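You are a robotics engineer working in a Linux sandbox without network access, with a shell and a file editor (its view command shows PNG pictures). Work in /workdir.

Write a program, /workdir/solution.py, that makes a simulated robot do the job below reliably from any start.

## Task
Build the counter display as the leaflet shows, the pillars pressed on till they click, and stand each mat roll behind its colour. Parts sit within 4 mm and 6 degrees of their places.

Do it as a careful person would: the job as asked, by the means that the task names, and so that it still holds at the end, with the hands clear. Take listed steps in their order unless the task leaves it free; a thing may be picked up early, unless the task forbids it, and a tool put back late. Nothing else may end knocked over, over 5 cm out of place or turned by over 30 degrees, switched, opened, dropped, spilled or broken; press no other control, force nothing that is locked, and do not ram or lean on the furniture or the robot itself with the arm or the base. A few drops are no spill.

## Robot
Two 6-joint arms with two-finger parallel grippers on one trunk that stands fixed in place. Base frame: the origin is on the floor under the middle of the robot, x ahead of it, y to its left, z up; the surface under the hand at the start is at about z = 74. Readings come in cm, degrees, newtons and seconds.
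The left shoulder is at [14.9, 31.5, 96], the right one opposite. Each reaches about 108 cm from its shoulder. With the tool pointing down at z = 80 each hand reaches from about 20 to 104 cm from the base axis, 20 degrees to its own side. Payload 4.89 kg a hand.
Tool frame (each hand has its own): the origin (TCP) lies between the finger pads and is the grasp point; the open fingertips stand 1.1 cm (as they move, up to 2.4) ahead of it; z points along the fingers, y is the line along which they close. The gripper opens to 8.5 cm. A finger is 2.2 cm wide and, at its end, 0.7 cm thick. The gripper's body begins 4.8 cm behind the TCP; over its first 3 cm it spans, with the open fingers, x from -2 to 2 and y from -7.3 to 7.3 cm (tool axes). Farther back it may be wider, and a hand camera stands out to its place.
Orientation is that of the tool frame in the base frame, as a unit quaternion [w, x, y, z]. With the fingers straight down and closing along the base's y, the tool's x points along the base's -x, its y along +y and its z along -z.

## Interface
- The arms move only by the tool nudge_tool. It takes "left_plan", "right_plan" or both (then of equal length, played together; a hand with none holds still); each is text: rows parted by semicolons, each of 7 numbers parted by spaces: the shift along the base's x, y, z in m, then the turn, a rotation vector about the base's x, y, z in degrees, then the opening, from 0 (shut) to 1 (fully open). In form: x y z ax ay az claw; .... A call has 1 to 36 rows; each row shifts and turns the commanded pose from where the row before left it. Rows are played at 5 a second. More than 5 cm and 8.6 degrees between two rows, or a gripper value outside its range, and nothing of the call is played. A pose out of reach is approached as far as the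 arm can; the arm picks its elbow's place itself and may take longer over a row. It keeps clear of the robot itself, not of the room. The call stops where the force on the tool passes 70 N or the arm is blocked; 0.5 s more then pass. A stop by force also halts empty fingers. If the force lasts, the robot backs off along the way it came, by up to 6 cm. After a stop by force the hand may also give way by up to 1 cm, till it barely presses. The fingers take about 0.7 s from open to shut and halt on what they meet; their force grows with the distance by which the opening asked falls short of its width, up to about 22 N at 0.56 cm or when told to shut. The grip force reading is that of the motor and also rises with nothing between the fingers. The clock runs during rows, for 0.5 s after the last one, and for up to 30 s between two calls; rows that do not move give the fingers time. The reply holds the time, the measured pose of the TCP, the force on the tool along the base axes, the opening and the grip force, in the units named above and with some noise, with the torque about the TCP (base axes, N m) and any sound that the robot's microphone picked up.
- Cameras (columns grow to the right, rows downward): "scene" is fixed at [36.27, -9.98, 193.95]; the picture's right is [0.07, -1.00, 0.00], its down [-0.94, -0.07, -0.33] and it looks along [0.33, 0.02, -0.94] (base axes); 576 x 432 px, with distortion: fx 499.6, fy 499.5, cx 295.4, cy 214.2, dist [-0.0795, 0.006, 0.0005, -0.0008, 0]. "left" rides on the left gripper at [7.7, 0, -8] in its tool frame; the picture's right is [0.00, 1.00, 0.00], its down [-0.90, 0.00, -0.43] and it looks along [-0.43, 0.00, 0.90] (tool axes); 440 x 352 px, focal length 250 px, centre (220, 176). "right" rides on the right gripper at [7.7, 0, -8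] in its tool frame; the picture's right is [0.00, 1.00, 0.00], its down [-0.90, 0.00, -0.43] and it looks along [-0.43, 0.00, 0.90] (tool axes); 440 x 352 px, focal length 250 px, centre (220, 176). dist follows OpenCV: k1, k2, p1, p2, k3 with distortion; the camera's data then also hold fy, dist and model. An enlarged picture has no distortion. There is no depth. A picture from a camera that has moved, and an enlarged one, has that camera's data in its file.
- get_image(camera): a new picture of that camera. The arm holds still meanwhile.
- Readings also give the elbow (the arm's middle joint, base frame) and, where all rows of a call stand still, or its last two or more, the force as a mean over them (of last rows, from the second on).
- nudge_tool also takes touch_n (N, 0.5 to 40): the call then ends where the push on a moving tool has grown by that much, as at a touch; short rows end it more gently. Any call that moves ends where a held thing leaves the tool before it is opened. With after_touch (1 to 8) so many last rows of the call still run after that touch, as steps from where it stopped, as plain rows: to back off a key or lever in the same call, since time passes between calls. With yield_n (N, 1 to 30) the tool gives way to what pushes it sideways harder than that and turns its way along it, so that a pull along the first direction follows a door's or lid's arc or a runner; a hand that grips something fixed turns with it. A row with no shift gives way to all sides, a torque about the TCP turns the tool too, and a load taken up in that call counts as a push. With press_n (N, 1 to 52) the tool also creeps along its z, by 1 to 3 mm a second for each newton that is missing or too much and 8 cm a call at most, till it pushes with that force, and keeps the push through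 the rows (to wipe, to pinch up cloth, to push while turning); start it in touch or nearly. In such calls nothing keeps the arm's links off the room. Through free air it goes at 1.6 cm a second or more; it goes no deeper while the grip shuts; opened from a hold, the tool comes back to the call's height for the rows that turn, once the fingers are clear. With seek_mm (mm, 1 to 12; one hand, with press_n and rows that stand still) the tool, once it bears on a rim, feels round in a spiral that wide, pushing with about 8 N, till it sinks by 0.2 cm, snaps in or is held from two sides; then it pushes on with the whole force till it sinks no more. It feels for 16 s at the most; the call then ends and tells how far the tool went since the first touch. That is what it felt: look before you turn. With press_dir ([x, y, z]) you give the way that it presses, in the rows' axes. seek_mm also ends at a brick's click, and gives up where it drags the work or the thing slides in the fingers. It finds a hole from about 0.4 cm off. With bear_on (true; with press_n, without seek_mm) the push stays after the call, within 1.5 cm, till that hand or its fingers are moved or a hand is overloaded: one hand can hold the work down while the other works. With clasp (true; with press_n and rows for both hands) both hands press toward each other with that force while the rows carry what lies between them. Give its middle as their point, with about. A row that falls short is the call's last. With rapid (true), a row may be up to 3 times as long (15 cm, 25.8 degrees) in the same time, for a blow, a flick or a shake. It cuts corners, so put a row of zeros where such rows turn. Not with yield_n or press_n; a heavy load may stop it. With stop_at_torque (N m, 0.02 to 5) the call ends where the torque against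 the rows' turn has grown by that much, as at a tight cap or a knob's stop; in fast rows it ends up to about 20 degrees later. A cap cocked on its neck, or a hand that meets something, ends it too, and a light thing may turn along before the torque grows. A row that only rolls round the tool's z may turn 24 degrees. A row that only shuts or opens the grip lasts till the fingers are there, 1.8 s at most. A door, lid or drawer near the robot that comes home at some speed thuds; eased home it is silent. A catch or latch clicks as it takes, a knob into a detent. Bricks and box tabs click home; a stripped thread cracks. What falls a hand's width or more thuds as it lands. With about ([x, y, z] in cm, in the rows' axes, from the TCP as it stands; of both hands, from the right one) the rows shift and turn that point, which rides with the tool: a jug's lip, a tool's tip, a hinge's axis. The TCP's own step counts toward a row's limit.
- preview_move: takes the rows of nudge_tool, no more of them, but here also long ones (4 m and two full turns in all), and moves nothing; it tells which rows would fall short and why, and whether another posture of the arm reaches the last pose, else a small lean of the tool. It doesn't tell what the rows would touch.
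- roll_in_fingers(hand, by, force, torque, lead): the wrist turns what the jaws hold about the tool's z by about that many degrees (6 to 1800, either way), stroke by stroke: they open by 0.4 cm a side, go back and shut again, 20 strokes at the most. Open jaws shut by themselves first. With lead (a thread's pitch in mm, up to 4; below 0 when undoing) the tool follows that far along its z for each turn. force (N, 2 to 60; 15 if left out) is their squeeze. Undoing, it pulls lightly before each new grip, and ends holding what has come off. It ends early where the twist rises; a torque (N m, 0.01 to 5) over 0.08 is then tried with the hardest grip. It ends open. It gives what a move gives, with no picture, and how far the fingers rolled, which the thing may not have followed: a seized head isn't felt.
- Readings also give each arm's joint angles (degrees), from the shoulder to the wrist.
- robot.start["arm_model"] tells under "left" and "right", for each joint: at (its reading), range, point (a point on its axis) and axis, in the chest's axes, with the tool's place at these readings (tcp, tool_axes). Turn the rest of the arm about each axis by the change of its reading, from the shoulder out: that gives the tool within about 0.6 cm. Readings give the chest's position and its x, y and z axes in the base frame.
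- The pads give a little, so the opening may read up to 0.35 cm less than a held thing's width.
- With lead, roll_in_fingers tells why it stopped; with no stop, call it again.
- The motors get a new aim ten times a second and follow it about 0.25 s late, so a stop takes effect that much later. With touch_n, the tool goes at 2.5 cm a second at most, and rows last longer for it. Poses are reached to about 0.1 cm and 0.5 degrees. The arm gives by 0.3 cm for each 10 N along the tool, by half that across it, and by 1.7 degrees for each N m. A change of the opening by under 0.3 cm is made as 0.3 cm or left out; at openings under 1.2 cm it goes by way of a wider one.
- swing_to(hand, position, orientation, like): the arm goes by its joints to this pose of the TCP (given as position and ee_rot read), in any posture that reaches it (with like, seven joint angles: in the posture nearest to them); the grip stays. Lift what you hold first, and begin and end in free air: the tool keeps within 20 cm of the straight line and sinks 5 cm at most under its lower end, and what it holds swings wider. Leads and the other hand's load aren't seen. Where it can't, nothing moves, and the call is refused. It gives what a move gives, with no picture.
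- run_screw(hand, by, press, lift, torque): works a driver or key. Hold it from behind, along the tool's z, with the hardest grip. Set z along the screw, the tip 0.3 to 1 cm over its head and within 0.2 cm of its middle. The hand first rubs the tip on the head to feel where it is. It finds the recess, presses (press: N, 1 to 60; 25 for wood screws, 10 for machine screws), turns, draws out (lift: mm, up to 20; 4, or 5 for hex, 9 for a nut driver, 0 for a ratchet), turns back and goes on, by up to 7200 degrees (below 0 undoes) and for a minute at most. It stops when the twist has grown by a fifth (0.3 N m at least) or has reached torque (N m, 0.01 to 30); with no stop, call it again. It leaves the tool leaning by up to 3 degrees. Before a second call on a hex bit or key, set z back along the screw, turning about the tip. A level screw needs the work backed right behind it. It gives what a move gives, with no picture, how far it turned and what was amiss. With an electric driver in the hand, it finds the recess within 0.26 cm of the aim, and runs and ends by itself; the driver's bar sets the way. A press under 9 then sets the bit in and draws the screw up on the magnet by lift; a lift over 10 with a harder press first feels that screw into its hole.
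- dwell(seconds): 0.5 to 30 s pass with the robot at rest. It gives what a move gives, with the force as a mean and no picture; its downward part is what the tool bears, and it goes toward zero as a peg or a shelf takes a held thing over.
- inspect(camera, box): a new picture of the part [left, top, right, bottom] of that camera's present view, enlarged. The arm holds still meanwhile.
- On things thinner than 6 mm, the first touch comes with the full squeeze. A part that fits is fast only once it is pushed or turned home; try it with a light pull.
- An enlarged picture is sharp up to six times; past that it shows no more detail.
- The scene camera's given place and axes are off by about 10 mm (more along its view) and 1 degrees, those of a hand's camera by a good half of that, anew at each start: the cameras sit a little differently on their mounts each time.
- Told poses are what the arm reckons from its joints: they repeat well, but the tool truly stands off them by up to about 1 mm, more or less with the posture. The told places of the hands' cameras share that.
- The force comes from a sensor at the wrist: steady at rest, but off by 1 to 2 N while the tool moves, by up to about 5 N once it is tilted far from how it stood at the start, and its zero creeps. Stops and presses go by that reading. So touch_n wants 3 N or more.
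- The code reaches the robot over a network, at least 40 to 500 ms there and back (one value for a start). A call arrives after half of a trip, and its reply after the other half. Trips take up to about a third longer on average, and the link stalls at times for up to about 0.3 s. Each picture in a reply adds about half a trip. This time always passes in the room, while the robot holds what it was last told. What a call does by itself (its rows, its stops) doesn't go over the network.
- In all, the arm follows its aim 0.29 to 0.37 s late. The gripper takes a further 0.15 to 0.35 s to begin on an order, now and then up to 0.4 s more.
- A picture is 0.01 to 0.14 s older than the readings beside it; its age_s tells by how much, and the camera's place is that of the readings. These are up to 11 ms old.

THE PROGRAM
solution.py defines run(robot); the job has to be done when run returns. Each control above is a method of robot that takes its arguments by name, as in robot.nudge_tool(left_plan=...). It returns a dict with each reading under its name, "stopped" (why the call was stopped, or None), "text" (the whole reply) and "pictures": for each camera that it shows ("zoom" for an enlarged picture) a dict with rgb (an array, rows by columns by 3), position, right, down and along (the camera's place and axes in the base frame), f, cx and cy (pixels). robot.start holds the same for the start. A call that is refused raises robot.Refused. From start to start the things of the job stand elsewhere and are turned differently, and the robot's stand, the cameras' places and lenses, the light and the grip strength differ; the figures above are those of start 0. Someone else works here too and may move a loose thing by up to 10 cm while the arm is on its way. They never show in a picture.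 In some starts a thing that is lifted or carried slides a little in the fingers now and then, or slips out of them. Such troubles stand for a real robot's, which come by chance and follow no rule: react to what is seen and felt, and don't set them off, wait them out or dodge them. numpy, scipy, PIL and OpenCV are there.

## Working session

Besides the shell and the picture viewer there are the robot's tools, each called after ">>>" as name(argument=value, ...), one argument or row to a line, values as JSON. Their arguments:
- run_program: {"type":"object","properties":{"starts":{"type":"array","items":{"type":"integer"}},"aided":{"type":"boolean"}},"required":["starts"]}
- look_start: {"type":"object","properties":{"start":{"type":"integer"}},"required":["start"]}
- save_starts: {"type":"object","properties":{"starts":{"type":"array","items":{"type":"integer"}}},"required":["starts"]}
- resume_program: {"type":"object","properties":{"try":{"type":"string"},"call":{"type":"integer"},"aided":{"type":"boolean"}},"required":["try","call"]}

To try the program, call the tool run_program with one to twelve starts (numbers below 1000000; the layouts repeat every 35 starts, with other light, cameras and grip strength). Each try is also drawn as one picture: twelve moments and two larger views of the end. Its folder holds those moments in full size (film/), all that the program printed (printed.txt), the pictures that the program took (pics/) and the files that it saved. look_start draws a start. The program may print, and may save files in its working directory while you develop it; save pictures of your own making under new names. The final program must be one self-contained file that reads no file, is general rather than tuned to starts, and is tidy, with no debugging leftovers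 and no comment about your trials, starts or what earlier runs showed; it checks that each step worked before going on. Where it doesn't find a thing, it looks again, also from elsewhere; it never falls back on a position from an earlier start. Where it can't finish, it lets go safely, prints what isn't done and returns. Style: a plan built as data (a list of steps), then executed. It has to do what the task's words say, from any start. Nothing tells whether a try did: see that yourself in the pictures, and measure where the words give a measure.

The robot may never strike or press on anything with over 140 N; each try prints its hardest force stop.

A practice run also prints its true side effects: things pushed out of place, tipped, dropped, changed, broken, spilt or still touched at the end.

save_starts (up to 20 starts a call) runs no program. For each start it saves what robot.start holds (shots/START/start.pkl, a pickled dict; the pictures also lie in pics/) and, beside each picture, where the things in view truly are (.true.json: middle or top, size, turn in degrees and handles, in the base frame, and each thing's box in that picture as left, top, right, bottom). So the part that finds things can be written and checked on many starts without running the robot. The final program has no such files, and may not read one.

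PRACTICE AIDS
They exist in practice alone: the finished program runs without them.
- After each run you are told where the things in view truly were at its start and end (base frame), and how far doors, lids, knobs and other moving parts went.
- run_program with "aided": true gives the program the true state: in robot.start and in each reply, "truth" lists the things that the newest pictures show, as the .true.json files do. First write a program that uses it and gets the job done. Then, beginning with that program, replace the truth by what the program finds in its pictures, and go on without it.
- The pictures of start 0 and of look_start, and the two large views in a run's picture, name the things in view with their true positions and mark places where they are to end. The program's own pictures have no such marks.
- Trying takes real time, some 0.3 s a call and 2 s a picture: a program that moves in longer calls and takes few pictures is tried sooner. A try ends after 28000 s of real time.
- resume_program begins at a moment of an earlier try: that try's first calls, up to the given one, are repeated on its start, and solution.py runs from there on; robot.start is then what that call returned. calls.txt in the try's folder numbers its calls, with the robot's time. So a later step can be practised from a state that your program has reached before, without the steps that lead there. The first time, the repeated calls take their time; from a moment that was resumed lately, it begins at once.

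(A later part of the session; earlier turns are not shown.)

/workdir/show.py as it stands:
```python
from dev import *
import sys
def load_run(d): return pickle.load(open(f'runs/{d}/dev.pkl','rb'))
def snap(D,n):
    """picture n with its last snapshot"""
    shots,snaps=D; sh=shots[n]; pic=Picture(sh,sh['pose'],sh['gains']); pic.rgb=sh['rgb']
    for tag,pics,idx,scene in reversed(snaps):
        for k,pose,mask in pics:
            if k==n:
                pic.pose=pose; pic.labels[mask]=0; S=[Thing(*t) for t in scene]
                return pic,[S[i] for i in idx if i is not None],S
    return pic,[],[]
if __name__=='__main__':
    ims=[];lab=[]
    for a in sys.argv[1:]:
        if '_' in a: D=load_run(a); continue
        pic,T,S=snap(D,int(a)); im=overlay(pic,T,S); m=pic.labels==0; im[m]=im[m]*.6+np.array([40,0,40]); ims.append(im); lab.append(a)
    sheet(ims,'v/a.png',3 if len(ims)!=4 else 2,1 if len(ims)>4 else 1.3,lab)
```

>>> run_program(
  starts=[4,7,8,10,11,12,13,14],
  aided=true,
)

```text
start 4: the program ran to its end; ended at 646 s after 250 calls; force stops 0; side effects: none; picture: runs/025_start4/film.png
truly, at the start (base frame, cm): display base middle [81.2, -7.6, 75.5], turned 172.0 degrees; mat roll middle [78.9, 14.4, 82.1], turned 51.0 degrees; mat roll middle [72.2, 9.6, 82.1], turned 101.0 degrees; header card middle [96.1, 23.0, 83.1], turned -79.0 degrees; mat roll middle [74.1, 21.0, 82.1], turned -99.0 degrees; mat roll middle [77.9, 8.7, 82.1], turned 151.0 degrees; hole deck middle [83.1, -33.5, 75.3], turned 152.0 degrees; mat roll middle [79.8, 20.1, 82.1], turned -49.0 degrees; mat roll middle [73.2, 15.3, 82.1], turned 1.0 degrees; pillar middle [64.6, -22.0, 75.0], turned 55.0 degrees; pillar middle [66.0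, -29.6, 77.5], turned -113.0 degrees; pillar middle [61.8, -29.6, 77.5], turned -99.0 degrees; pillar middle [62.1, -44.0, 77.5], turned -89.0 degrees
truly, at the end (base frame, cm): display base middle [81.3, -7.6, 75.5], turned 172.0 degrees; mat roll middle [87.5, -4.1, 82.7], turned 57.0 degrees; mat roll middle [86.7, -9.9, 82.7], turned 80.0 degrees; header card middle [80.4, -13.2, 90.1], turned -8.0 degrees; mat roll middle [81.8, -3.4, 82.7], turned -91.0 degrees; mat roll middle [81.0, -9.2, 82.7], turned 132.0 degrees; hole deck middle [81.2, -7.6, 83.3], turned 172.0 degrees; mat roll middle [75.3, -8.3, 82.7], turned -67.0 degrees; mat roll middle [76.0, -2.5, 82.7], turned -46.0 degrees; pillar middle [70.2, -11.8, 79.6], turned -172.0 degrees; pillar middle [90.8, -14.6, 79.6], turned -94.0 degrees; pillar middle [92.4, -3.3, 79.6], turned -70.0 degrees; pillar middle [71.7, -0.5, 79.6], turned -49.0 degrees
The display is built.

start 7: the program ran to its end; ended at 841 s after 329 calls; force stops 0; side effects: none; picture: runs/025_start7/film.png
truly, at the start (base frame, cm): display base middle [84.8, -2.2, 75.5], turned -9.0 degrees; mat roll middle [76.2, 25.1, 82.1], turned 55.0 degrees; mat roll middle [69.9, 19.9, 82.1], turned 105.0 degrees; header card middle [91.3, 23.5, 83.1], turned -123.0 degrees; mat roll middle [71.0, 31.4, 82.1], turned -95.0 degrees; mat roll middle [75.7, 19.4, 82.1], turned 155.0 degrees; hole deck middle [87.3, -34.3, 75.3], turned -81.0 degrees; mat roll middle [76.7, 30.9, 82.1], turned -45.0 degrees; mat roll middle [70.4, 25.6, 82.1], turned 5.0 degrees; pillar middle [71.9, -14.8, 77.5], turned -72.0 degrees; pillar middle [71.2, -24.9, 75.0], turned 103.0 degrees; pillar middle [66.7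, -29.6, 77.5], turned -90.0 degrees; pillar middle [72.4, -32.6, 77.5], turned -102.0 degrees; roll holder middle [73.3, 25.4, 75.6], turned -95.0 degrees; card holder middle [91.3, 23.5, 75.7], turned -123.0 degrees
truly, at the end (base frame, cm): display base middle [84.7, -2.2, 75.5], turned -9.0 degrees; mat roll middle [78.3, -5.5, 82.7], turned 44.0 degrees; mat roll middle [79.1, 0.3, 82.7], turned 73.0 degrees; header card middle [85.5, 3.4, 90.1], turned 171.0 degrees; mat roll middle [84.0, -6.4, 82.7], turned -122.0 degrees; mat roll middle [85.0, -0.6, 82.7], turned -30.0 degrees; hole deck middle [84.7, -2.2, 83.3], turned -9.0 degrees; mat roll middle [90.6, -1.5, 82.7], turned 7.0 degrees; mat roll middle [89.7, -7.3, 82.7], turned -31.0 degrees; pillar middle [75.3, 5.0, 79.6], turned -52.0 degrees; pillar middle [73.6, -6.3, 79.6], turned -158.0 degrees; pillar middle [94.2, -9.4, 79.6], turned -87.0 degrees; pillar middle [95.9, 1.9, 79.6], turned -74.0 degrees
the deck on the pillars: the deck is not where it was
the back red roll: the display is not where it was
the header card in its slot: the card has slipped out of the fingers
The display is built.

start 8: the program ran to its end; ended at 861 s after 341 calls; force stops 0; side effects: none; picture: runs/025_start8/film.png
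truly, at the start (base frame, cm): display base middle [74.4, -6.4, 75.5], turned -2.0 degrees; mat roll middle [75.4, 20.4, 82.1], turned 32.0 degrees; mat roll middle [67.6, 18.0, 82.1], turned 82.0 degrees; header card middle [94.5, 25.2, 83.1], turned -126.0 degrees; mat roll middle [73.0, 28.2, 82.1], turned -118.0 degrees; mat roll middle [72.7, 15.3, 82.1], turned 132.0 degrees; hole deck middle [83.0, -35.9, 75.3], turned 159.0 degrees; mat roll middle [78.1, 25.5, 82.1], turned -68.0 degrees; mat roll middle [70.3, 23.1, 82.1], turned -18.0 degrees; pillar middle [77.8, -17.5, 77.5], turned -110.0 degrees; pillar middle [62.2, -24.7, 77.5], turned -94.0 degrees; pillar middle [61.6, -35.5, 77.5], turned -106.0 degrees; pillar middle [61.2, -31.1, 77.5], turned -100.0 degrees
truly, at the end (base frame, cm): display base middle [74.4, -6.4, 75.5], turned -2.0 degrees; mat roll middle [68.5, -10.4, 82.7], turned -9.0 degrees; mat roll middle [68.6, -4.7, 82.7], turned 39.0 degrees; header card middle [98.5, 16.4, 75.2], turned -129.0 degrees; mat roll middle [74.2, -10.5, 82.7], turned -163.0 degrees; mat roll middle [74.5, -4.7, 82.7], turned -34.0 degrees; hole deck middle [74.4, -6.4, 83.3], turned -2.0 degrees; mat roll middle [80.3, -4.8, 82.7], turned -145.0 degrees; mat roll middle [80.0, -10.7, 82.7], turned -56.0 degrees; pillar middle [84.6, -12.4, 79.6], turned -105.0 degrees; pillar middle [85.0, -1.1, 79.6], turned -76.0 degrees; pillar middle [63.8, -11.7, 79.6], turned -90.0 degrees; pillar middle [64.2, -0.3, 79.6], turned -77.0 degrees
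the header card in its slot: the card has slipped out of the fingers
the header card in its slot: no card is to be seen
the header card in its slot: no card is to be seen
the header card in its slot: no card is to be seen
the header card in its slot: no card is to be seen
gave up on the header card in its slot
Not done: the header card in its slot

start 10: the program ran to its end; ended at 686 s after 294 calls; force stops 0; side effects: none; picture: runs/025_start10/film.png
truly, at the start (base frame, cm): display base middle [85.3, -6.1, 75.5], turned 5.0 degrees; mat roll middle [77.6, 28.5, 82.1], turned 74.0 degrees; mat roll middle [73.4, 21.5, 82.1], turned 124.0 degrees; header card middle [92.9, 32.9, 83.1], turned -119.0 degrees; mat roll middle [70.5, 32.8, 82.1], turned -76.0 degrees; mat roll middle [79.0, 22.9, 82.1], turned 174.0 degrees; hole deck middle [84.9, -34.7, 75.3], turned 62.0 degrees; mat roll middle [76.2, 34.2, 82.1], turned -26.0 degrees; mat roll middle [71.9, 27.1, 82.1], turned 24.0 degrees; pillar middle [66.7, -14.5, 75.0], turned -165.0 degrees; pillar middle [61.3, -19.5, 77.5], turned -73.0 degrees; pillar middle [67.9, -26.1, 75.0], turned 134.0 degrees; pillar middle [61.6, -28.4, 77.5], turned -84.0 degrees
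truly, at the end (base frame, cm): display base middle [85.2, -6.1, 75.5], turned 5.0 degrees; mat roll middle [79.8, -10.8, 82.7], turned 41.0 degrees; mat roll middle [79.1, -5.1, 82.7], turned 82.0 degrees; header card middle [84.7, -0.5, 90.1], turned -175.0 degrees; mat roll middle [85.5, -10.2, 82.7], turned -112.0 degrees; mat roll middle [85.0, -4.5, 82.7], turned 92.0 degrees; hole deck middle [85.2, -6.1, 83.3], turned 5.0 degrees; mat roll middle [90.7, -4.0, 82.7], turned 45.0 degrees; mat roll middle [91.2, -9.9, 82.7], turned -23.0 degrees; pillar middle [75.3, -12.6, 79.6], turned 156.0 degrees; pillar middle [95.1, 0.4, 79.6], turned -72.0 degrees; pillar middle [74.4, -1.3, 79.6], turned -161.0 degrees; pillar middle [96.0, -10.9, 79.6], turned -84.0 degrees
The display is built.

start 11: the program ran to its end; ended at 683 s after 279 calls; force stops 0; side effects: none; picture: runs/025_start11/film.png
truly, at the start (base frame, cm): display base middle [86.7, -0.5, 75.5], turned 1.0 degrees; mat roll middle [82.2, 23.8, 82.1], turned 61.0 degrees; mat roll middle [76.6, 17.8, 82.1], turned 111.0 degrees; header card middle [102.0, 29.6, 83.1], turned -103.0 degrees; mat roll middle [76.3, 29.4, 82.1], turned -89.0 degrees; mat roll middle [82.4, 18.0, 82.1], turned 161.0 degrees; hole deck middle [94.9, -28.9, 75.3], turned 108.0 degrees; mat roll middle [82.1, 29.6, 82.1], turned -39.0 degrees; mat roll middle [76.4, 23.6, 82.1], turned 11.0 degrees; pillar middle [78.4, -15.6, 75.0], turned -178.0 degrees; pillar middle [78.5, -20.9, 77.5], turned -81.0 degrees; pillar middle [75.3, -29.5, 77.5], turned -82.0 degrees; pillar middle [76.7, -35.0, 75.0], turned -158.0 degrees
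truly, at the end (base frame, cm): display base middle [77.1, -9.9, 75.5], turned 8.0 degrees; mat roll middle [82.2, 23.8, 82.1], turned 61.0 degrees; mat roll middle [76.6, 17.8, 82.1], turned 111.0 degrees; header card middle [102.0, 29.6, 83.1], turned -103.0 degrees; mat roll middle [76.3, 29.4, 82.1], turned -89.0 degrees; mat roll middle [82.4, 18.0, 82.1], turned 161.0 degrees; hole deck middle [94.9, -28.9, 75.3], turned 108.0 degrees; mat roll middle [82.1, 29.6, 82.1], turned -39.0 degrees; mat roll middle [76.4, 23.6, 82.1], turned 11.0 degrees; pillar middle [81.2, -19.0, 75.0], turned -75.0 degrees; pillar middle [88.2, -14.0, 79.6], turned -81.0 degrees; pillar middle [86.6, -2.7, 79.6], turned -51.0 degrees; pillar middle [76.7, -35.0, 75.0], turned -158.0 degrees
pillar 2 on its stud: the arm has fallen short
pillar 2 on its stud: the display is not where it was
pillar 2 on its stud: the display is not where it was
pillar 2 on its stud: the display is not where it was
pillar 2 on its stud: the display is not where it was
gave up on pillar 2 on its stud
Not done: pillar 2 on its stud, pillar 3 on its stud, pillar 4 on its stud, the deck on the pillars, the front purple roll, the back purple roll, the front pink roll, the back pink roll, the front red roll, the back red roll, the header card in its slot

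start 12: the program ran to its end; ended at 763 s after 274 calls; force stops 0; side effects: none; picture: runs/025_start12/film.png
truly, at the start (base frame, cm): display base middle [86.7, 2.4, 75.5], turned -7.0 degrees; mat roll middle [79.8, 30.5, 82.1], turned 79.0 degrees; mat roll middle [76.2, 23.1, 82.1], turned 129.0 degrees; header card middle [97.8, 26.2, 83.1], turned -79.0 degrees; mat roll middle [72.5, 34.1, 82.1], turned -71.0 degrees; mat roll middle [81.7, 25.0, 82.1], turned 179.0 degrees; hole deck middle [93.1, -22.7, 75.3], turned 3.0 degrees; mat roll middle [78.0, 36.0, 82.1], turned -21.0 degrees; mat roll middle [74.3, 28.6, 82.1], turned 29.0 degrees; pillar middle [67.6, -10.9, 77.5], turned -108.0 degrees; pillar middle [74.2, -16.7, 75.0], turned -41.0 degrees; pillar middle [66.0, -25.1, 77.5], turned -90.0 degrees; pillar middle [76.3, -32.8, 77.5], turned -99.0 degrees; roll holder middle [77.1, 29.6, 75.6], turned -71.0 degrees
truly, at the end (base frame, cm): display base middle [86.7, 2.4, 75.5], turned -7.0 degrees; mat roll middle [81.3, 4.8, 82.7], turned 19.0 degrees; mat roll middle [80.4, -1.0, 82.7], turned 104.0 degrees; header card middle [87.5, 8.0, 90.1], turned -7.0 degrees; mat roll middle [86.1, -1.7, 82.7], turned -94.0 degrees; mat roll middle [87.0, 4.0, 82.7], turned 58.0 degrees; hole deck middle [86.7, 2.4, 83.3], turned -7.0 degrees; mat roll middle [91.9, -2.4, 82.7], turned 56.0 degrees; mat roll middle [92.7, 3.4, 82.7], turned 18.0 degrees; pillar middle [97.7, 6.7, 79.6], turned -86.0 degrees; pillar middle [75.6, -1.9, 79.6], turned -156.0 degrees; pillar middle [96.3, -4.6, 79.6], turned -86.0 degrees; pillar middle [77.1, 9.4, 79.6], turned -82.0 degrees
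the deck on the pillars: the deck is not where it was
The display is built.

start 13: the program ran to its end; ended at 671 s after 275 calls; force stops 0; side effects: none; picture: runs/025_start13/film.png
truly, at the start (base frame, cm): display base middle [85.5, 5.1, 75.5], turned -176.0 degrees; mat roll middle [84.8, 27.3, 82.1], turned 63.0 degrees; mat roll middle [79.3, 21.2, 82.1], turned 113.0 degrees; header card middle [96.4, 32.2, 83.1], turned -82.0 degrees; mat roll middle [78.7, 32.7, 82.1], turned -87.0 degrees; mat roll middle [85.1, 21.5, 82.1], turned 163.0 degrees; hole deck middle [89.8, -26.6, 75.3], turned -117.0 degrees; mat roll middle [84.4, 33.1, 82.1], turned -37.0 degrees; mat roll middle [79.0, 27.0, 82.1], turned 13.0 degrees; pillar middle [73.9, -8.7, 77.5], turned -78.0 degrees; pillar middle [67.6, -16.6, 77.5], turned -103.0 degrees; pillar middle [73.3, -22.1, 75.0], turned -92.0 degrees; pillar middle [66.4, -26.8, 77.5], turned -65.0 degrees
truly, at the end (base frame, cm): display base middle [85.5, 5.2, 75.5], turned -176.0 degrees; mat roll middle [91.0, 9.8, 82.7], turned 58.0 degrees; mat roll middle [91.4, 4.0, 82.7], turned 47.0 degrees; header card middle [86.0, -0.5, 90.1], turned 4.0 degrees; mat roll middle [85.2, 9.4, 82.7], turned -94.0 degrees; mat roll middle [85.6, 3.7, 82.7], turned 145.0 degrees; hole deck middle [85.5, 5.2, 83.3], turned -176.0 degrees; mat roll middle [79.8, 3.3, 82.7], turned -73.0 degrees; mat roll middle [79.4, 9.0, 82.7], turned -29.0 degrees; pillar middle [74.7, 10.1, 79.6], turned -57.0 degrees; pillar middle [96.3, 0.2, 79.6], turned -91.0 degrees; pillar middle [75.6, -1.3, 79.6], turned -160.0 degrees
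the deck on the pillars: the deck is not where it was
The display is built.

start 14: the program ran to its end; ended at 608 s after 260 calls; force stops 0; side effects: none; picture: runs/025_start14/film.png
truly, at the start (base frame, cm): display base middle [88.9, -9.0, 75.5], turned -18.0 degrees; mat roll middle [81.0, 21.5, 82.1], turned 81.0 degrees; mat roll middle [77.6, 14.0, 82.1], turned 131.0 degrees; header card middle [96.9, 13.7, 83.1], turned -84.0 degrees; mat roll middle [73.5, 24.9, 82.1], turned -69.0 degrees; mat roll middle [83.0, 16.1, 82.1], turned -179.0 degrees; hole deck middle [90.8, -38.5, 75.3], turned 60.0 degrees; mat roll middle [79.0, 26.9, 82.1], turned -19.0 degrees; mat roll middle [75.6, 19.5, 82.1], turned 31.0 degrees; pillar middle [69.4, -14.7, 75.0], turned -126.0 degrees; pillar middle [73.0, -32.6, 77.5], turned -122.0 degrees; pillar middle [72.4, -24.4, 77.5], turned -118.0 degrees; pillar middle [68.2, -42.8, 75.0], turned 1.0 degrees
truly, at the end (base frame, cm): display base middle [88.9, -9.0, 75.5], turned -18.0 degrees; mat roll middle [83.8, -5.6, 82.7], turned 14.0 degrees; mat roll middle [81.9, -11.2, 82.7], turned 115.0 degrees; header card middle [90.6, -3.5, 90.1], turned -18.0 degrees; mat roll middle [87.5, -12.9, 82.7], turned -98.0 degrees; mat roll middle [89.3, -7.4, 82.7], turned 142.0 degrees; hole deck middle [88.8, -8.9, 83.3], turned -18.0 degrees; mat roll middle [94.9, -9.0, 82.7], turned 28.0 degrees; mat roll middle [93.1, -14.6, 82.7], turned -55.0 degrees; pillar middle [77.2, -11.3, 79.6], turned 147.0 degrees; pillar middle [97.1, -17.6, 79.6], turned -111.0 degrees; pillar middle [100.5, -6.7, 79.6], turned -110.0 degrees; pillar middle [80.7, -0.4, 79.6], turned -152.0 degrees
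The display is built.
```

```bash
cd /workdir; python3 sm.py 025; sed -n '12,40p' runs/025_start11/log.txt | cut -c1-220; echo; grep -A12 "STEP the header" runs/025_start8/log.txt | cut -c1-230 | head -14; echo; grep -A5 "STEP the header" runs/025_start7/log.txt | cut -c1-230 | head -24; grep -B6 -A6 "display is not" runs/025_start7/log.txt | cut -c1-230
```

```text
start4 P1:R15 P2:R15 P3:R15 P4:R45 do:R-0 br:R20 fr:R20 bp:L20 fp:L20 bp:L20 fp:L20 hc:L40 645.4s  | pill0.11/0x4 deck0.10/0x1 roll0.20/0x6 card0.12/0x1 
start7 P1:L30 P2:R15 P3:R15 P4:R45x2 do:R15x0(! the deck is not where it was) do:R15 fp:R20 bp:L30 fp:L20 bp:L20 fr:L20 br:L20(! the display is not where it was) br:R20 hc:L20x0(! the card has slipped out of the f) hc:L-20 840.8s  | pill0.14/0x4 deck0.00/0x1 roll0.12/0x6 card0.10/0x1 
start8 P1:L15 P2:R15 P3:L15 P4:L15 do:R-0 fp:R20 bp:L20 fp:L20 bp:L20 fr:L20 br:L20 hc:L20x0(! the card has slipped out of the f) hc:x0(! no card is to be seen) hc:x0(! no card is to be seen) hc:x0(! no card is to be seen) hc:x0(! no card is to be seen) 860.5s  | pill0.08/0x4 deck0.00/0x1 roll0.21/0x6 card32.95/97x1 
start10 P1:R30 P2:R15 P3:R45(slid0.2/3 tips) P4:L45 do:R0x4 fp:R20 bp:L30 fp:L20 bp:L20 fr:L20 br:L20 hc:L20 685.4s  | pill0.10/0x4 deck0.00/0x1 roll0.20/0x6 card0.08/0x1 
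start11 P1:L30x7 P2:R30x7(! the arm has fallen short) P2:R45x0(gone ! the display is not where it was) P2:R45x0(gone ! the display is not where it was) P2:R30x0(gone ! the display is not where it was) P2:R15x0(gone ! the display is not where it was) 682.8s  | pill8.67/97x12 deck28.83/0x1 roll32.09/0x6 card38.48/0x1 
start12 P1:L30 P2:R30 P3:R15 P4:R45 do:R30x0(! the deck is not where it was) do:R15 fp:L20 bp:L20 fp:L20 bp:L20 fr:R20 br:L20 hc:L40 762.5s  | pill0.13/0x4 deck0.00/0x1 roll0.19/0x6 card0.12/0x1 
start13 P1:L15 P2:R30 P3:L15 P4:R45 do:R-15x0(! the deck is not where it was) do:R-0 br:L20 fr:L20 bp:L20 fp:L20 bp:L20 fp:L20 hc:L40 670.7s  | pill0.13/0x4 deck0.00/0x1 roll0.10/0x6 card0.10/0x1 
start14 P1:R30 P2:R15 P3:R45 P4:L45x2 do:R15 fp:R20 bp:L45 fp:R20 bp:R20 fr:R20 br:L20 hc:L-55 607.7s  | pill0.12/0x4 deck0.14/0x1 roll0.27/0x6 card0.10/0x1 
 155.9 #55    . l 9    p [96.18, 5.54, 81.96] F [-0.5, -0.2, 0.9] gap 1.95
 157.5 #57    sight True pic 19 inhand [-.03 0 .01] [-.02 .18 .01] sup 0.91 carrier [0 -.01] 0.01 sup 0.95 err [.07 -.15 -.24] tilt 0.1/2 | err [-.26 -.24 0] yaw 0.3
 159.5 #59    sight True pic 20 inhand [0 0 0] [0 .06 -.01] sup 0.88 carrier [.02 -.02] 0.01 sup 0.95 err [.03 -.12 -.23] tilt 0.1/2 | err [-.24 -.26 0] yaw 0.3
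 164.9 #62    . l 9    p [95.84, 5.21, 81.95] F [-0.7, 0.0, 1.4] gap 1.95
 166.7 #64    sight True pic 21 inhand [0 0 0] [-.04 .07 .01] sup 0.88 carrier [-.03 .02] -0.01 sup 0.95 err [.08 -.16 -.19] tilt 0.3/2 | err [-.26 -.24 0] yaw 0.3
 168.7 #66    sight True pic 22 inhand [.01 0 -.01] [.01 .03 .01] sup 0.89 carrier [-.01 .01] -0.01 sup 0.95 err [.08 -.09 -.22] tilt 0.3/2 | err [-.28 -.24 0] yaw 0.3
 174.1 #69    . l 9    p [95.88, 5.56, 81.96] F [0.0, 0.3, 0.0] gap 1.95
 175.6 #71    sight True pic 23 inhand [0 0 0] [-.01 .02 .01] sup 0.89 carrier [.03 0] -0.06 sup 0.95 err [.02 -.10 -.22] tilt 0.4/1 | err [-.25 -.24 0] yaw 0.3
 177.6 #73    sight True pic 24 inhand [-.03 0 .02] [.02 .16 -.02] sup 0.89 carrier [.05 .01] 0.09 sup 0.93 err [.03 -.13 -.22] tilt 0.1/2 | err [-.19 -.23 0] yaw 0.3
 183.0 #76    . l 9    p [96.05, 5.2, 81.95] F [-1.0, 0.1, 1.1] gap 1.95
 184.6 #78    sight True pic 25 inhand [0 0 -.01] [-.01 .13 .01] sup 0.87 carrier [-.09 0] -0.03 sup 0.94 err [.06 -.10 -.28] tilt 0.4/2 | err [-.28 -.23 0] yaw 0.3
 186.6 #80    sight True pic 26 inhand [.01 0 -.01] [.03 .15 -.02] sup 0.86 carrier [-.02 0] 0.01 sup 0.95 err [.02 -.16 -.19] tilt 0.2/2 | err [-.29 -.24 0] yaw 0.3
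 192.5 #83    . l 9    p [96.18, 5.37, 81.09] F [-0.2, 0.1, 1.5] gap 1.95
 195.0 #84    . l 20  heard snap p [96.28, 5.4, 80.93] F [2.9, -2.0, 1.4] gap 1.95
 195.0 #84   press_home -> True
 200.9 #87  STEP pillar 2 on its stud
 208.1 #88    PICK pillar right grip 5 tilt 30 at [78.57 -20.88 74] cost 0.0
 212.9 #90     settle pillar True pic 27 moved [-.03 -.08 0] sup 0.95 err [.04 -.05 .05] tilt 0.0/0
 217.6 #92     . r 5 None   p [78.23, -20.94, 79.09] F [-0.1, -2.3, -1.1] gap 3.75
 225.7 #97    sight True pic 28 inhand [-.17 .01 .34] [-.06 2.35 .03] sup 0.90 carrier [.35 .21] -0.51 sup 0.92 err [.30 .09 -.14] tilt 2.2/0 | err [.06 -.03 0] yaw -0.2
 228.3 #99    sight True pic 29 inhand [.02 0 0] [.03 -.22 -.01] sup 0.84 carrier [-.07 .02] -0.35 sup 0.95 err [.30 .09 -.18] tilt 0.1/2 | err [-.01 -.01 0] yaw -0.5
 232.4 #101   . r 9    p [96.46, -6.34, 81.95] F [-0.1, -2.2, 0.8] gap 2.01
 234.1 #103   sight True pic 30 inhand [.02 0 0] [.02 -.25 -.02] sup 0.88 carrier [-.01 0] -0.07 sup 0.94 err [.26 .07 -.15] tilt 0.1/2 | err [-.02 -.01 0] yaw -0.6
 238.3 #105   . r 9    p [96.47, -6.33, 81.96] F [-0.1, -1.5, 0.2] gap 2.01
 239.8 #107   sight True pic 31 inhand [.02 0 -.01] [.03 -.38 -.02] sup 0.88 carrier [0 .01] -0.01 sup 0.95 err [.28 .04 -.18] tilt 0.0/2 | err [-.03 .01 0] yaw -0.6
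 245.2 #110   . r 9    p [96.49, -6.18, 81.99] F [-0.2, -1.5, 0.8] gap 2.01
 246.7 #112   sight True pic 32 inhand [-.01 0 .01] [.01 -.02 0] sup 0.84 carrier [-.01 0] 0.01 sup 0.94 err [.29 .10 -.17] tilt 0.3/1 | err [-.03 .01 0] yaw -0.6
 248.9 #114   sight True pic 33 inhand [.01 0 -.01] [.01 -.05 .01] sup 0.90 carrier [.03 .01] 0.02 sup 0.95 err [.25 .08 -.17] tilt 0.3/2 | err [0 .01 0] yaw -0.6
 254.3 #117   . r 9    p [96.43, -6.44, 81.95] F [-0.1, -1.5, 0.6] gap 2.01

 483.4 #218 STEP the header card in its slot
 483.4 #218   PICK card left grip 46 tilt 20 at [94.39 25.13 75.60] cost 0.1
 493.7 #221    settle card True pic 52 moved [.15 .09 0] sup 0.77 err [.04 .01 0] yaw 0.2 tilt 0.0/0
 498.0 #223    . l 5 None   p [94.39, 25.01, 89.62] F [-0.7, -1.2, 1.1] gap 5.98
 509.8 #228     . l None stopped in row 7 (left hand): the held thing left the tool; the commanded pose is now the measured one   p [86.51, 11.14, 102.72] F [-1.0, -1.1, 0.9] gap 0.0
 509.8 #228     !! travel Trouble the card has slipped out of the fingers
 509.8 #228 free_hands -> 
 549.4 #242  LOCATE False base* 0.55 pill* 0.39 pill* 0.40 pill* 0.56 pill* 0.59 deck* 0.93 purp* 0.68 purp* 0.70 pink* 0.68 pink* 0.71 red * 0.69 red * 0.69 leaf 0.85 roll 0.96
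 591.2 #256  LOCATE False base* 0.71 pill* 0.46 pill* 0.50 pill* 0.56 pill* 0.63 deck* 0.95 purp* 0.70 purp* 0.72 pink* 0.72 pink* 0.73 red * 0.72 red * 0.67 leaf 0.78 roll 0.97
 591.2 #256 STEP the header card in its slot
 591.2 #256   !! fetch Trouble no card is to be seen
 591.2 #256 free_hands -> 
 636.1 #270  LOCATE False base* 0.56 pill* 0.44 pill* 0.41 pill* 0.51 pill* 0.49 deck* 0.94 purp* 0.69 purp* 0.70 pink* 0.71 pink* 0.72 red * 0.68 red * 0.67 leaf 0.86 roll 0.95
 677.2 #284  LOCATE False base* 0.71 pill* 0.45 pill* 0.50 pill* 0.56 pill* 0.55 deck* 0.95 purp* 0.71 purp* 0.74 pink* 0.74 pink* 0.73 red * 0.72 red * 0.66 leaf 0.79 roll 0.97

 662.4 #267 STEP the header card in its slot
 669.8 #268   PICK card left grip 46 tilt 20 at [91.24 23.48 75.60] cost 0.2
 680.5 #271    settle card True pic 69 moved [.06 -.07 0] sup 0.75 err [0 -.08 0] yaw 0.8 tilt 0.0/0
 685.3 #273    . l 5 None   p [91.18, 23.2, 89.76] F [0.7, -0.9, 1.1] gap 6.0
 690.1 #276    . l None stopped in row 4 (left hand): the held thing left the tool; the commanded pose is now the measured one   p [91.09, 23.19, 93.21] F [0.7, -1.0, 0.7] gap 0.0
 690.1 #276    !! pick_up Trouble the card has slipped out of the fingers
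--
 736.4 #291 STEP the header card in its slot
 736.4 #291   PICK card left grip 47 tilt -20 at [90.63 23.64 75.60] cost 0.2
 748.5 #294    settle card True pic 76 moved [.11 -.01 0] sup 0.59 err [-.16 .03 0] yaw 0.1 tilt 0.0/3
 753.2 #296    . l 5 None   p [90.54, 23.35, 89.77] F [0.4, -1.0, 0.9] gap 6.04
 772.1 #304   sight True pic 77 inhand [-.04 -.01 .12] [-.02 .09 -.03] sup 0.74 carrier [.04 -.07] -0.03 sup 0.95 err [.10 -.06 -.08] yaw 0.4 tilt 0.2/0 | err [.02 -.10 0] yaw 0.3
 779.9 #306   . l 6    p [85.21, 3.4, 96.71] F [1.0, -0.9, 1.1] gap 0.4
 545.0 #220   PICK red roll left grip 4 tilt 20 at [69.92 19.85 74.60] cost 0.0
 549.5 #222    settle red roll True pic 56 moved [.06 .01 0] sup 0.85 err [.08 -.04 0] tilt 0.0/0
 554.5 #224    . l 5 None   p [69.68, 20.08, 88.37] F [1.2, -0.2, 0.3] gap 4.72
 563.4 #229   sight True pic 57 inhand [.02 .05 -.03] [.13 .06 -.05] sup 0.81 carrier [-.05 -.06] 0.05 sup 0.95 err [.01 -.08 .07] tilt 0.1/0 | err [.02 -.08 0] yaw 0.3
 570.6 #231   . l 6    p [79.05, 0.36, 89.0] F [1.6, -0.4, 0.5] gap 2.68
 575.6 #235   CHECK pic 58 off [.22 -.16 -.13] [-.63 -.36 0] sup 0.81 carrier 0.74 err [.06 -.21 -.13] tilt 0.7/0
 575.6 #235   !! check_seat Trouble the display is not where it was
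 575.6 #235 free_hands -> 
 618.6 #249  LOCATE True base* 0.67 pill* 0.43 pill* 0.26 pill* 0.52 pill* 0.60 deck* 0.87 purp* 0.67 purp* 0.73 pink* 0.70 pink* 0.62 red * 0.75 leaf 0.83 card 0.72 red  0.70 roll 0.95
 618.6 #249 STEP the back red roll
 628.4 #250   PICK red roll right grip 4 tilt 20 at [79.18 .03 75.07] cost 0.3
 634.6 #252    settle red roll True pic 65 moved [.09 -.15 0] sup 0.87 err [.06 -.22 -.13] tilt 0.7/0
 639.4 #254    . r 5 None   p [79.12, 0.31, 88.77] F [-1.1, -1.2, 1.3] gap 4.72
```

```bash
cd /workdir && for r in 012 013 014 015 016 017 018 019 024 025; do python3 sm.py $r 2>/dev/null | grep -oE "^start[0-9]+|[a-zA-Z0-9]+:[^ ]*\([^)]*(slid|slipped)[^)]*\)" | tr '\n' ' ' | sed "s/^/$r /"; echo; done; grep -l "left the tool" runs/*/log.txt; grep -h -B4 "left the tool" runs/01[0-9]*/log.txt | cut -c1-200 | head -40
```

```text
013 start0 P4:L-45x4(slid0.1/7) start6 P2:R0x0(! the pillar has slipped out of the) do:R-0x4(slid0.6/0 gone gone gone gone gone gone ! the deck does not go in) do:R15x2(slid0.7/0 gone gone gone gone gone gone gone gone ! the deck does not go in) 
014 start0 start6 
015 start0 fr:R15x10(slid2.6/7 ! the red roll does not go in) fr:R15x10(slid0.8/7 slid0.7/1 slid0.9/3 ! the red roll does not go in ! the pose is out of reach ! the pose is out of reach ! the pose is out of reach ! the pose is out of reach) start6 
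016 start0 fp:L0x10(slid0.8/7 ! the purple roll does not go in) fp:L0x10(slid0.7/3 ! the purple roll does not go in) fp:L0x10(slid0.1/5 slid0.7/2 ! the purple roll does not go in) start6 br:R0x10(slid0.1/5 ! the red roll does not go in) br:R15x10(slid0.3/5 slid0.9/3 ! the red roll does not go in) 
017 start0 br:R20x3(slid0.7/1) start6 
018 start1 start2 start3 P1:R15(slid0.1/4) start9 
019 start1 start2 start3 P1:R15(slid0.2/3) P4:R15(slid0.2/3) start5 start9 start18 
024 start1 start3 P1:R15(slid0.2/3) P4:R15(slid0.2/4) start4 start5 start9 start18 
025 start4 start7 hc:L20x0(! the card has slipped out of the f) start8 hc:L20x0(! the card has slipped out of the f) start10 P3:R45(slid0.2/3 tips) start11 start12 start13 start14 
runs/009_start6/log.txt
runs/013_start6/log.txt
runs/024_start9/log.txt
runs/025_start7/log.txt
runs/025_start8/log.txt
 135.3 #48  STEP pillar 2 on its stud
 135.3 #48    PICK pillar right grip 3 tilt 0 at [ 74.71 -26.56  74.  ] cost 0.0
 140.0 #50     settle pillar True pic 18 moved [-0.04 -0.    0.  ] sup 0.83 err [-0.03  0.04  0.05] yaw -149.2/-94.0 tilt 0.0/0
 145.0 #52     . r 5 None   p [74.73, -26.64, 79.07] F [-0.3, 0.1, -0.1] gap 3.85
 151.7 #56      . r None stopped in row 5 (right hand): the held thing left the tool; the commanded pose is now the measured one   p [85.78, -18.88, 84.35] F [0.3, -0.2, -0.3] gap 0.0
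```

View /workdir/runs/025_start8/film.png

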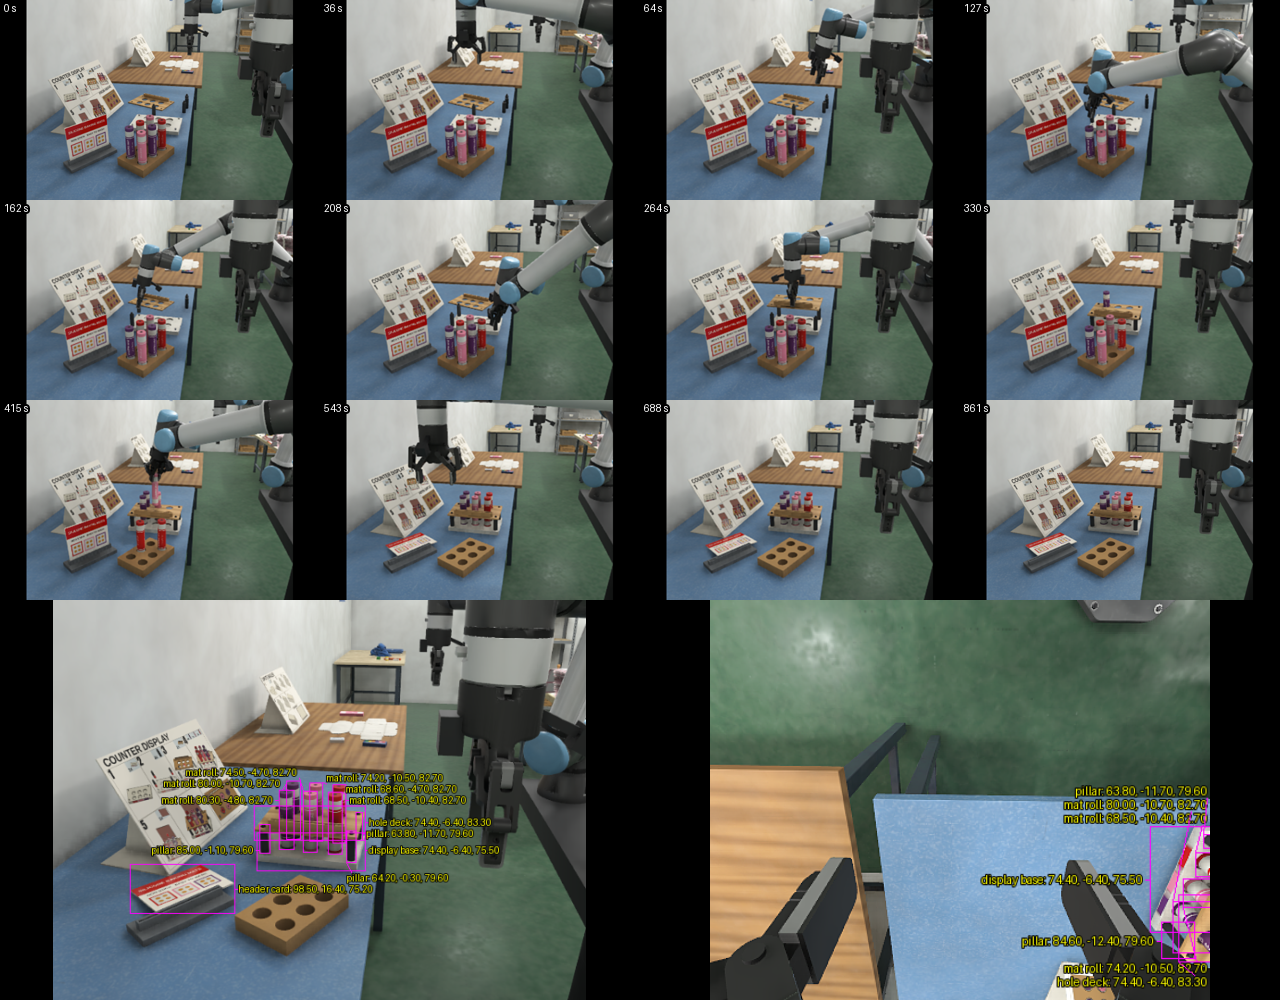

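```bash
cd /workdir && grep -h -B7 -A3 "left the tool" runs/024_start9/log.txt runs/009_start6/log.txt | cut -c1-220; sed -n '1,11p' runs/025_start11/log.txt | cut -c1-220; sed -n '41,60p' runs/025_start11/log.txt | cut -c1-220; python3 show.py 025_start11 14 15 27 28 29 30
```

```text
 516.6 #222   sight True pic 50 inhand [-.06 .02 .05] [.02 0 .03] sup 0.66 carrier [-.04 -.03] -0.02 sup 0.91 err [.07 -.11 -.01] tilt 0.1/0 | err [.10 -.07 0] yaw -0.1
 523.9 #224   . l 6    p [85.06, 17.29, 89.02] F [0.7, -0.3, -0.2] gap 2.67
 528.9 #228   CHECK pic 51 off [0 0 0] [0 0 0] sup 0.71 carrier 0.90 err [.07 -.21 0] tilt 0.0/0
 528.9 #228 STEP the header card in its slot
 528.9 #228   PICK card left grip 50 tilt 55 at [103.05 37.46 75.60] cost 9.8
 541.1 #231    settle card True pic 52 moved [.12 .16 0] sup 0.83 err [.07 .12 0] yaw -0.2 tilt 0.0/0
 545.7 #233    . l 5 None   p [103.15, 38.3, 89.42] F [0.1, -1.4, -1.3] gap 6.03
 548.9 #235    . l None stopped in row 1 (left hand): the held thing left the tool; the commanded pose is now the measured one   p [103.17, 38.38, 89.39] F [-0.5, -1.9, -1.1] gap 0.39
 567.9 #241   sight True pic 53 inhand [-.07 .01 .04] [-.07 .08 .01] sup 0.71 carrier [.05 .12] -0.04 sup 0.91 err [.07 -.04 -.01] yaw -0.2 tilt 0.4/0 | err [.15 .01 0] yaw -0.2
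 572.6 #244   sight True pic 55 inhand [-.01 -.01 .05] [.01 .17 -.02] sup 0.64 carrier [-.02 -.01] -0.10 sup 0.92 err [.15 .01 -.02] yaw -0.3 tilt 0.1/0 | err [.14 -.01 0] yaw -0.3
 579.5 #246   . l 6    p [90.54, 20.96, 96.4] F [-0.3, 0.2, -0.5] gap 0.39
--
 220.0 #103   . r 20  heard snap p [68.59, -18.43, 81.1] F [0.9, 0.0, 1.4] gap 2.0
 220.0 #103  press_home -> True
 223.3 #105 STEP the deck on the pillars
 223.3 #105  PICK deck right grip 21 tilt -0 at [ 81.63 -45.09  74.  ] cost 0.3
 228.2 #107   settle deck True pic 29 moved [0.13 0.01 0.  ] sup 0.95 err [0.06 0.02 0.  ] yaw -74.2/-74.0 tilt 0.0/0
 232.4 #109   . r 5 None   p [87.24, -43.51, 77.3] F [0.2, 0.1, 0.6] gap 3.56
 242.1 #114    !! sight_in Lost the display is not where it was
 260.0 #121   . r None stopped in row 6 (right hand): the held thing left the tool; the commanded pose is now the measured one heard thud p [71.5, -29.6, 113.79] F [0.4, 0.2, 0.5] gap 0.0
 260.0 #121   !! travel Trouble the arm was stopped on its way
 260.0 #121 Traceback (most recent call last):
  File "solution.py", line 1307, in run
  79.2 #32   LOCATE True base* 0.96 deck 0.96 leaf 0.82 card 0.71 [-.36 -.08 0] red  0.59 pink 0.73 purp 0.64 red  0.65 pink 0.73 purp 0.70 roll 0.91 pill 0.92 pill 0.90 pill 0.93 pill 0.88
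  79.2 #32  STEP pillar 1 on its stud
 115.0 #33    PICK pillar left grip 5 tilt 30 at [75.30 -29.47 74] cost 0.0
 123.2 #35     settle pillar True pic 14 moved [-.33 -.07 0] sup 0.92 err [-.33 -.04 .05] tilt 0.0/0
 128.1 #37     . l 5 None   p [74.73, -29.36, 79.02] F [0.0, 0.2, -0.2] gap 3.81
 137.2 #42    sight True pic 15 inhand [-.16 .01 .33] [.36 1.09 -.23] sup 0.85 carrier [-.10 -.21] 0.22 sup 0.94 err [-.02 -.14 -.23] tilt 1.5/0 | err [-.20 -.24 0] yaw 0.3
 139.6 #44    sight True pic 16 inhand [-.03 0 .03] [-.01 .25 .02] sup 0.87 carrier [-.06 .01] 0.05 sup 0.93 err [.10 -.11 -.29] tilt 0.2/1 | err [-.26 -.23 0] yaw 0.3
 143.6 #46    . l 9    p [96.01, 5.39, 81.96] F [-0.1, 0.1, 0.7] gap 1.95
 145.1 #48    sight True pic 17 inhand [.01 0 -.01] [.03 .10 -.01] sup 0.84 carrier [-.01 -.03] 0.03 sup 0.93 err [.06 -.17 -.21] tilt 0.7/1 | err [-.27 -.25 0] yaw 0.4
 149.0 #50    . l 9    p [95.91, 5.32, 81.95] F [-0.7, 0.2, 1.4] gap 1.95
 150.5 #52    sight True pic 18 inhand [.01 0 0] [-.04 -.07 .02] sup 0.86 carrier [.01 .02] -0.03 sup 0.93 err [-.01 -.12 -.27] tilt 0.2/2 | err [-.26 -.24 0] yaw 0.3
 255.9 #119   sight True pic 34 inhand [0 0 0] [-.02 .06 .01] sup 0.89 carrier [-.03 0] 0.02 sup 0.95 err [.31 .11 -.24] tilt 0.2/1 | err [-.03 .02 0] yaw -0.6
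 258.0 #121   sight True pic 35 inhand [0 0 -.01] [.02 -.13 -.02] sup 0.89 carrier [.01 -.01] -0.02 sup 0.95 err [.30 .05 -.15] tilt 0.3/1 | err [-.02 .01 0] yaw -0.6
 263.5 #124   . r 9    p [96.39, -6.14, 81.96] F [-0.3, -1.0, 0.6] gap 2.01
 265.1 #126   sight True pic 36 inhand [0 0 0] [.02 0 -.01] sup 0.89 carrier [0 .01] 0.01 sup 0.95 err [.25 .11 -.14] tilt 0.6/1 | err [-.02 .02 0] yaw -0.6
 267.1 #128   sight True pic 37 inhand [0 0 0] [-.01 -.03 .01] sup 0.89 carrier [-.02 .01] -0.15 sup 0.95 err [.31 .08 -.20] tilt 0.1/1 | err [-.04 .04 0] yaw -0.7
 272.6 #131   . r 9    p [96.6, -6.42, 81.98] F [0.0, -2.1, -0.1] gap 2.01
 274.1 #133   sight True pic 38 inhand [0 0 -.01] [-.03 .14 .01] sup 0.89 carrier [0 -.03] 0.04 sup 0.94 err [.23 .05 -.25] tilt 0.5/1 | err [-.04 .01 0] yaw -0.7
 276.2 #135   sight True pic 39 inhand [0 0 .01] [.03 .01 -.01] sup 0.86 carrier [0 .02] -0.03 sup 0.95 err [.28 .10 -.25] tilt 0.4/1 | err [-.04 .02 0] yaw -0.7
 281.7 #138   . r 9 None   p [96.7, -6.24, 81.1] F [-0.7, -0.9, 6.6] gap 2.01
 284.2 #139   . r 20 None heard snap p [96.75, -6.19, 80.06] F [-1.4, -1.1, 21.7] gap 2.01
 284.2 #139  press_home -> True
 290.3 #142  !! fit_part Trouble the arm has fallen short
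 290.3 #142 free_hands -> 
 334.1 #156  LOCATE True base* 0.97 pill* 0.90 deck 0.98 leaf 0.88 card 0.74 [-.35 .04 0] red  0.68 pink 0.74 purp 0.69 red  0.68 pink 0.71 purp 0.71 roll 0.91 pill 0.94 pill 0.91 pill 0.90
 334.1 #156 STEP pillar 2 on its stud
 350.0 #157   PICK pillar right grip 6 tilt 45 at [96.99 -5.97 76] cost 0.0
 356.3 #159    settle pillar True pic 46 moved [.23 -.08 0] sup 0.92 err [.12 .06 -.05] tilt 0.0/0
 361.6 #161    . r 5 None   p [96.68, -6.22, 80.87] F [-0.2, -1.9, -0.8] gap 3.81
 368.8 #166   sight False pic 47 inhand [-.13 .03 .23] [.65 1.62 -.65] sup 0.87 carrier [0 0] 0.00 sup 0.06 err [.31 .16 0] tilt 1.7/5 | err [-1.15 -1.33 -3.70] yaw 7.2
 372.3 #169   settle base False pic 48 moved [0 0 0] sup 0.06 err [-1.15 -1.33 -3.70] yaw 7.2 tilt 0.0/5
```

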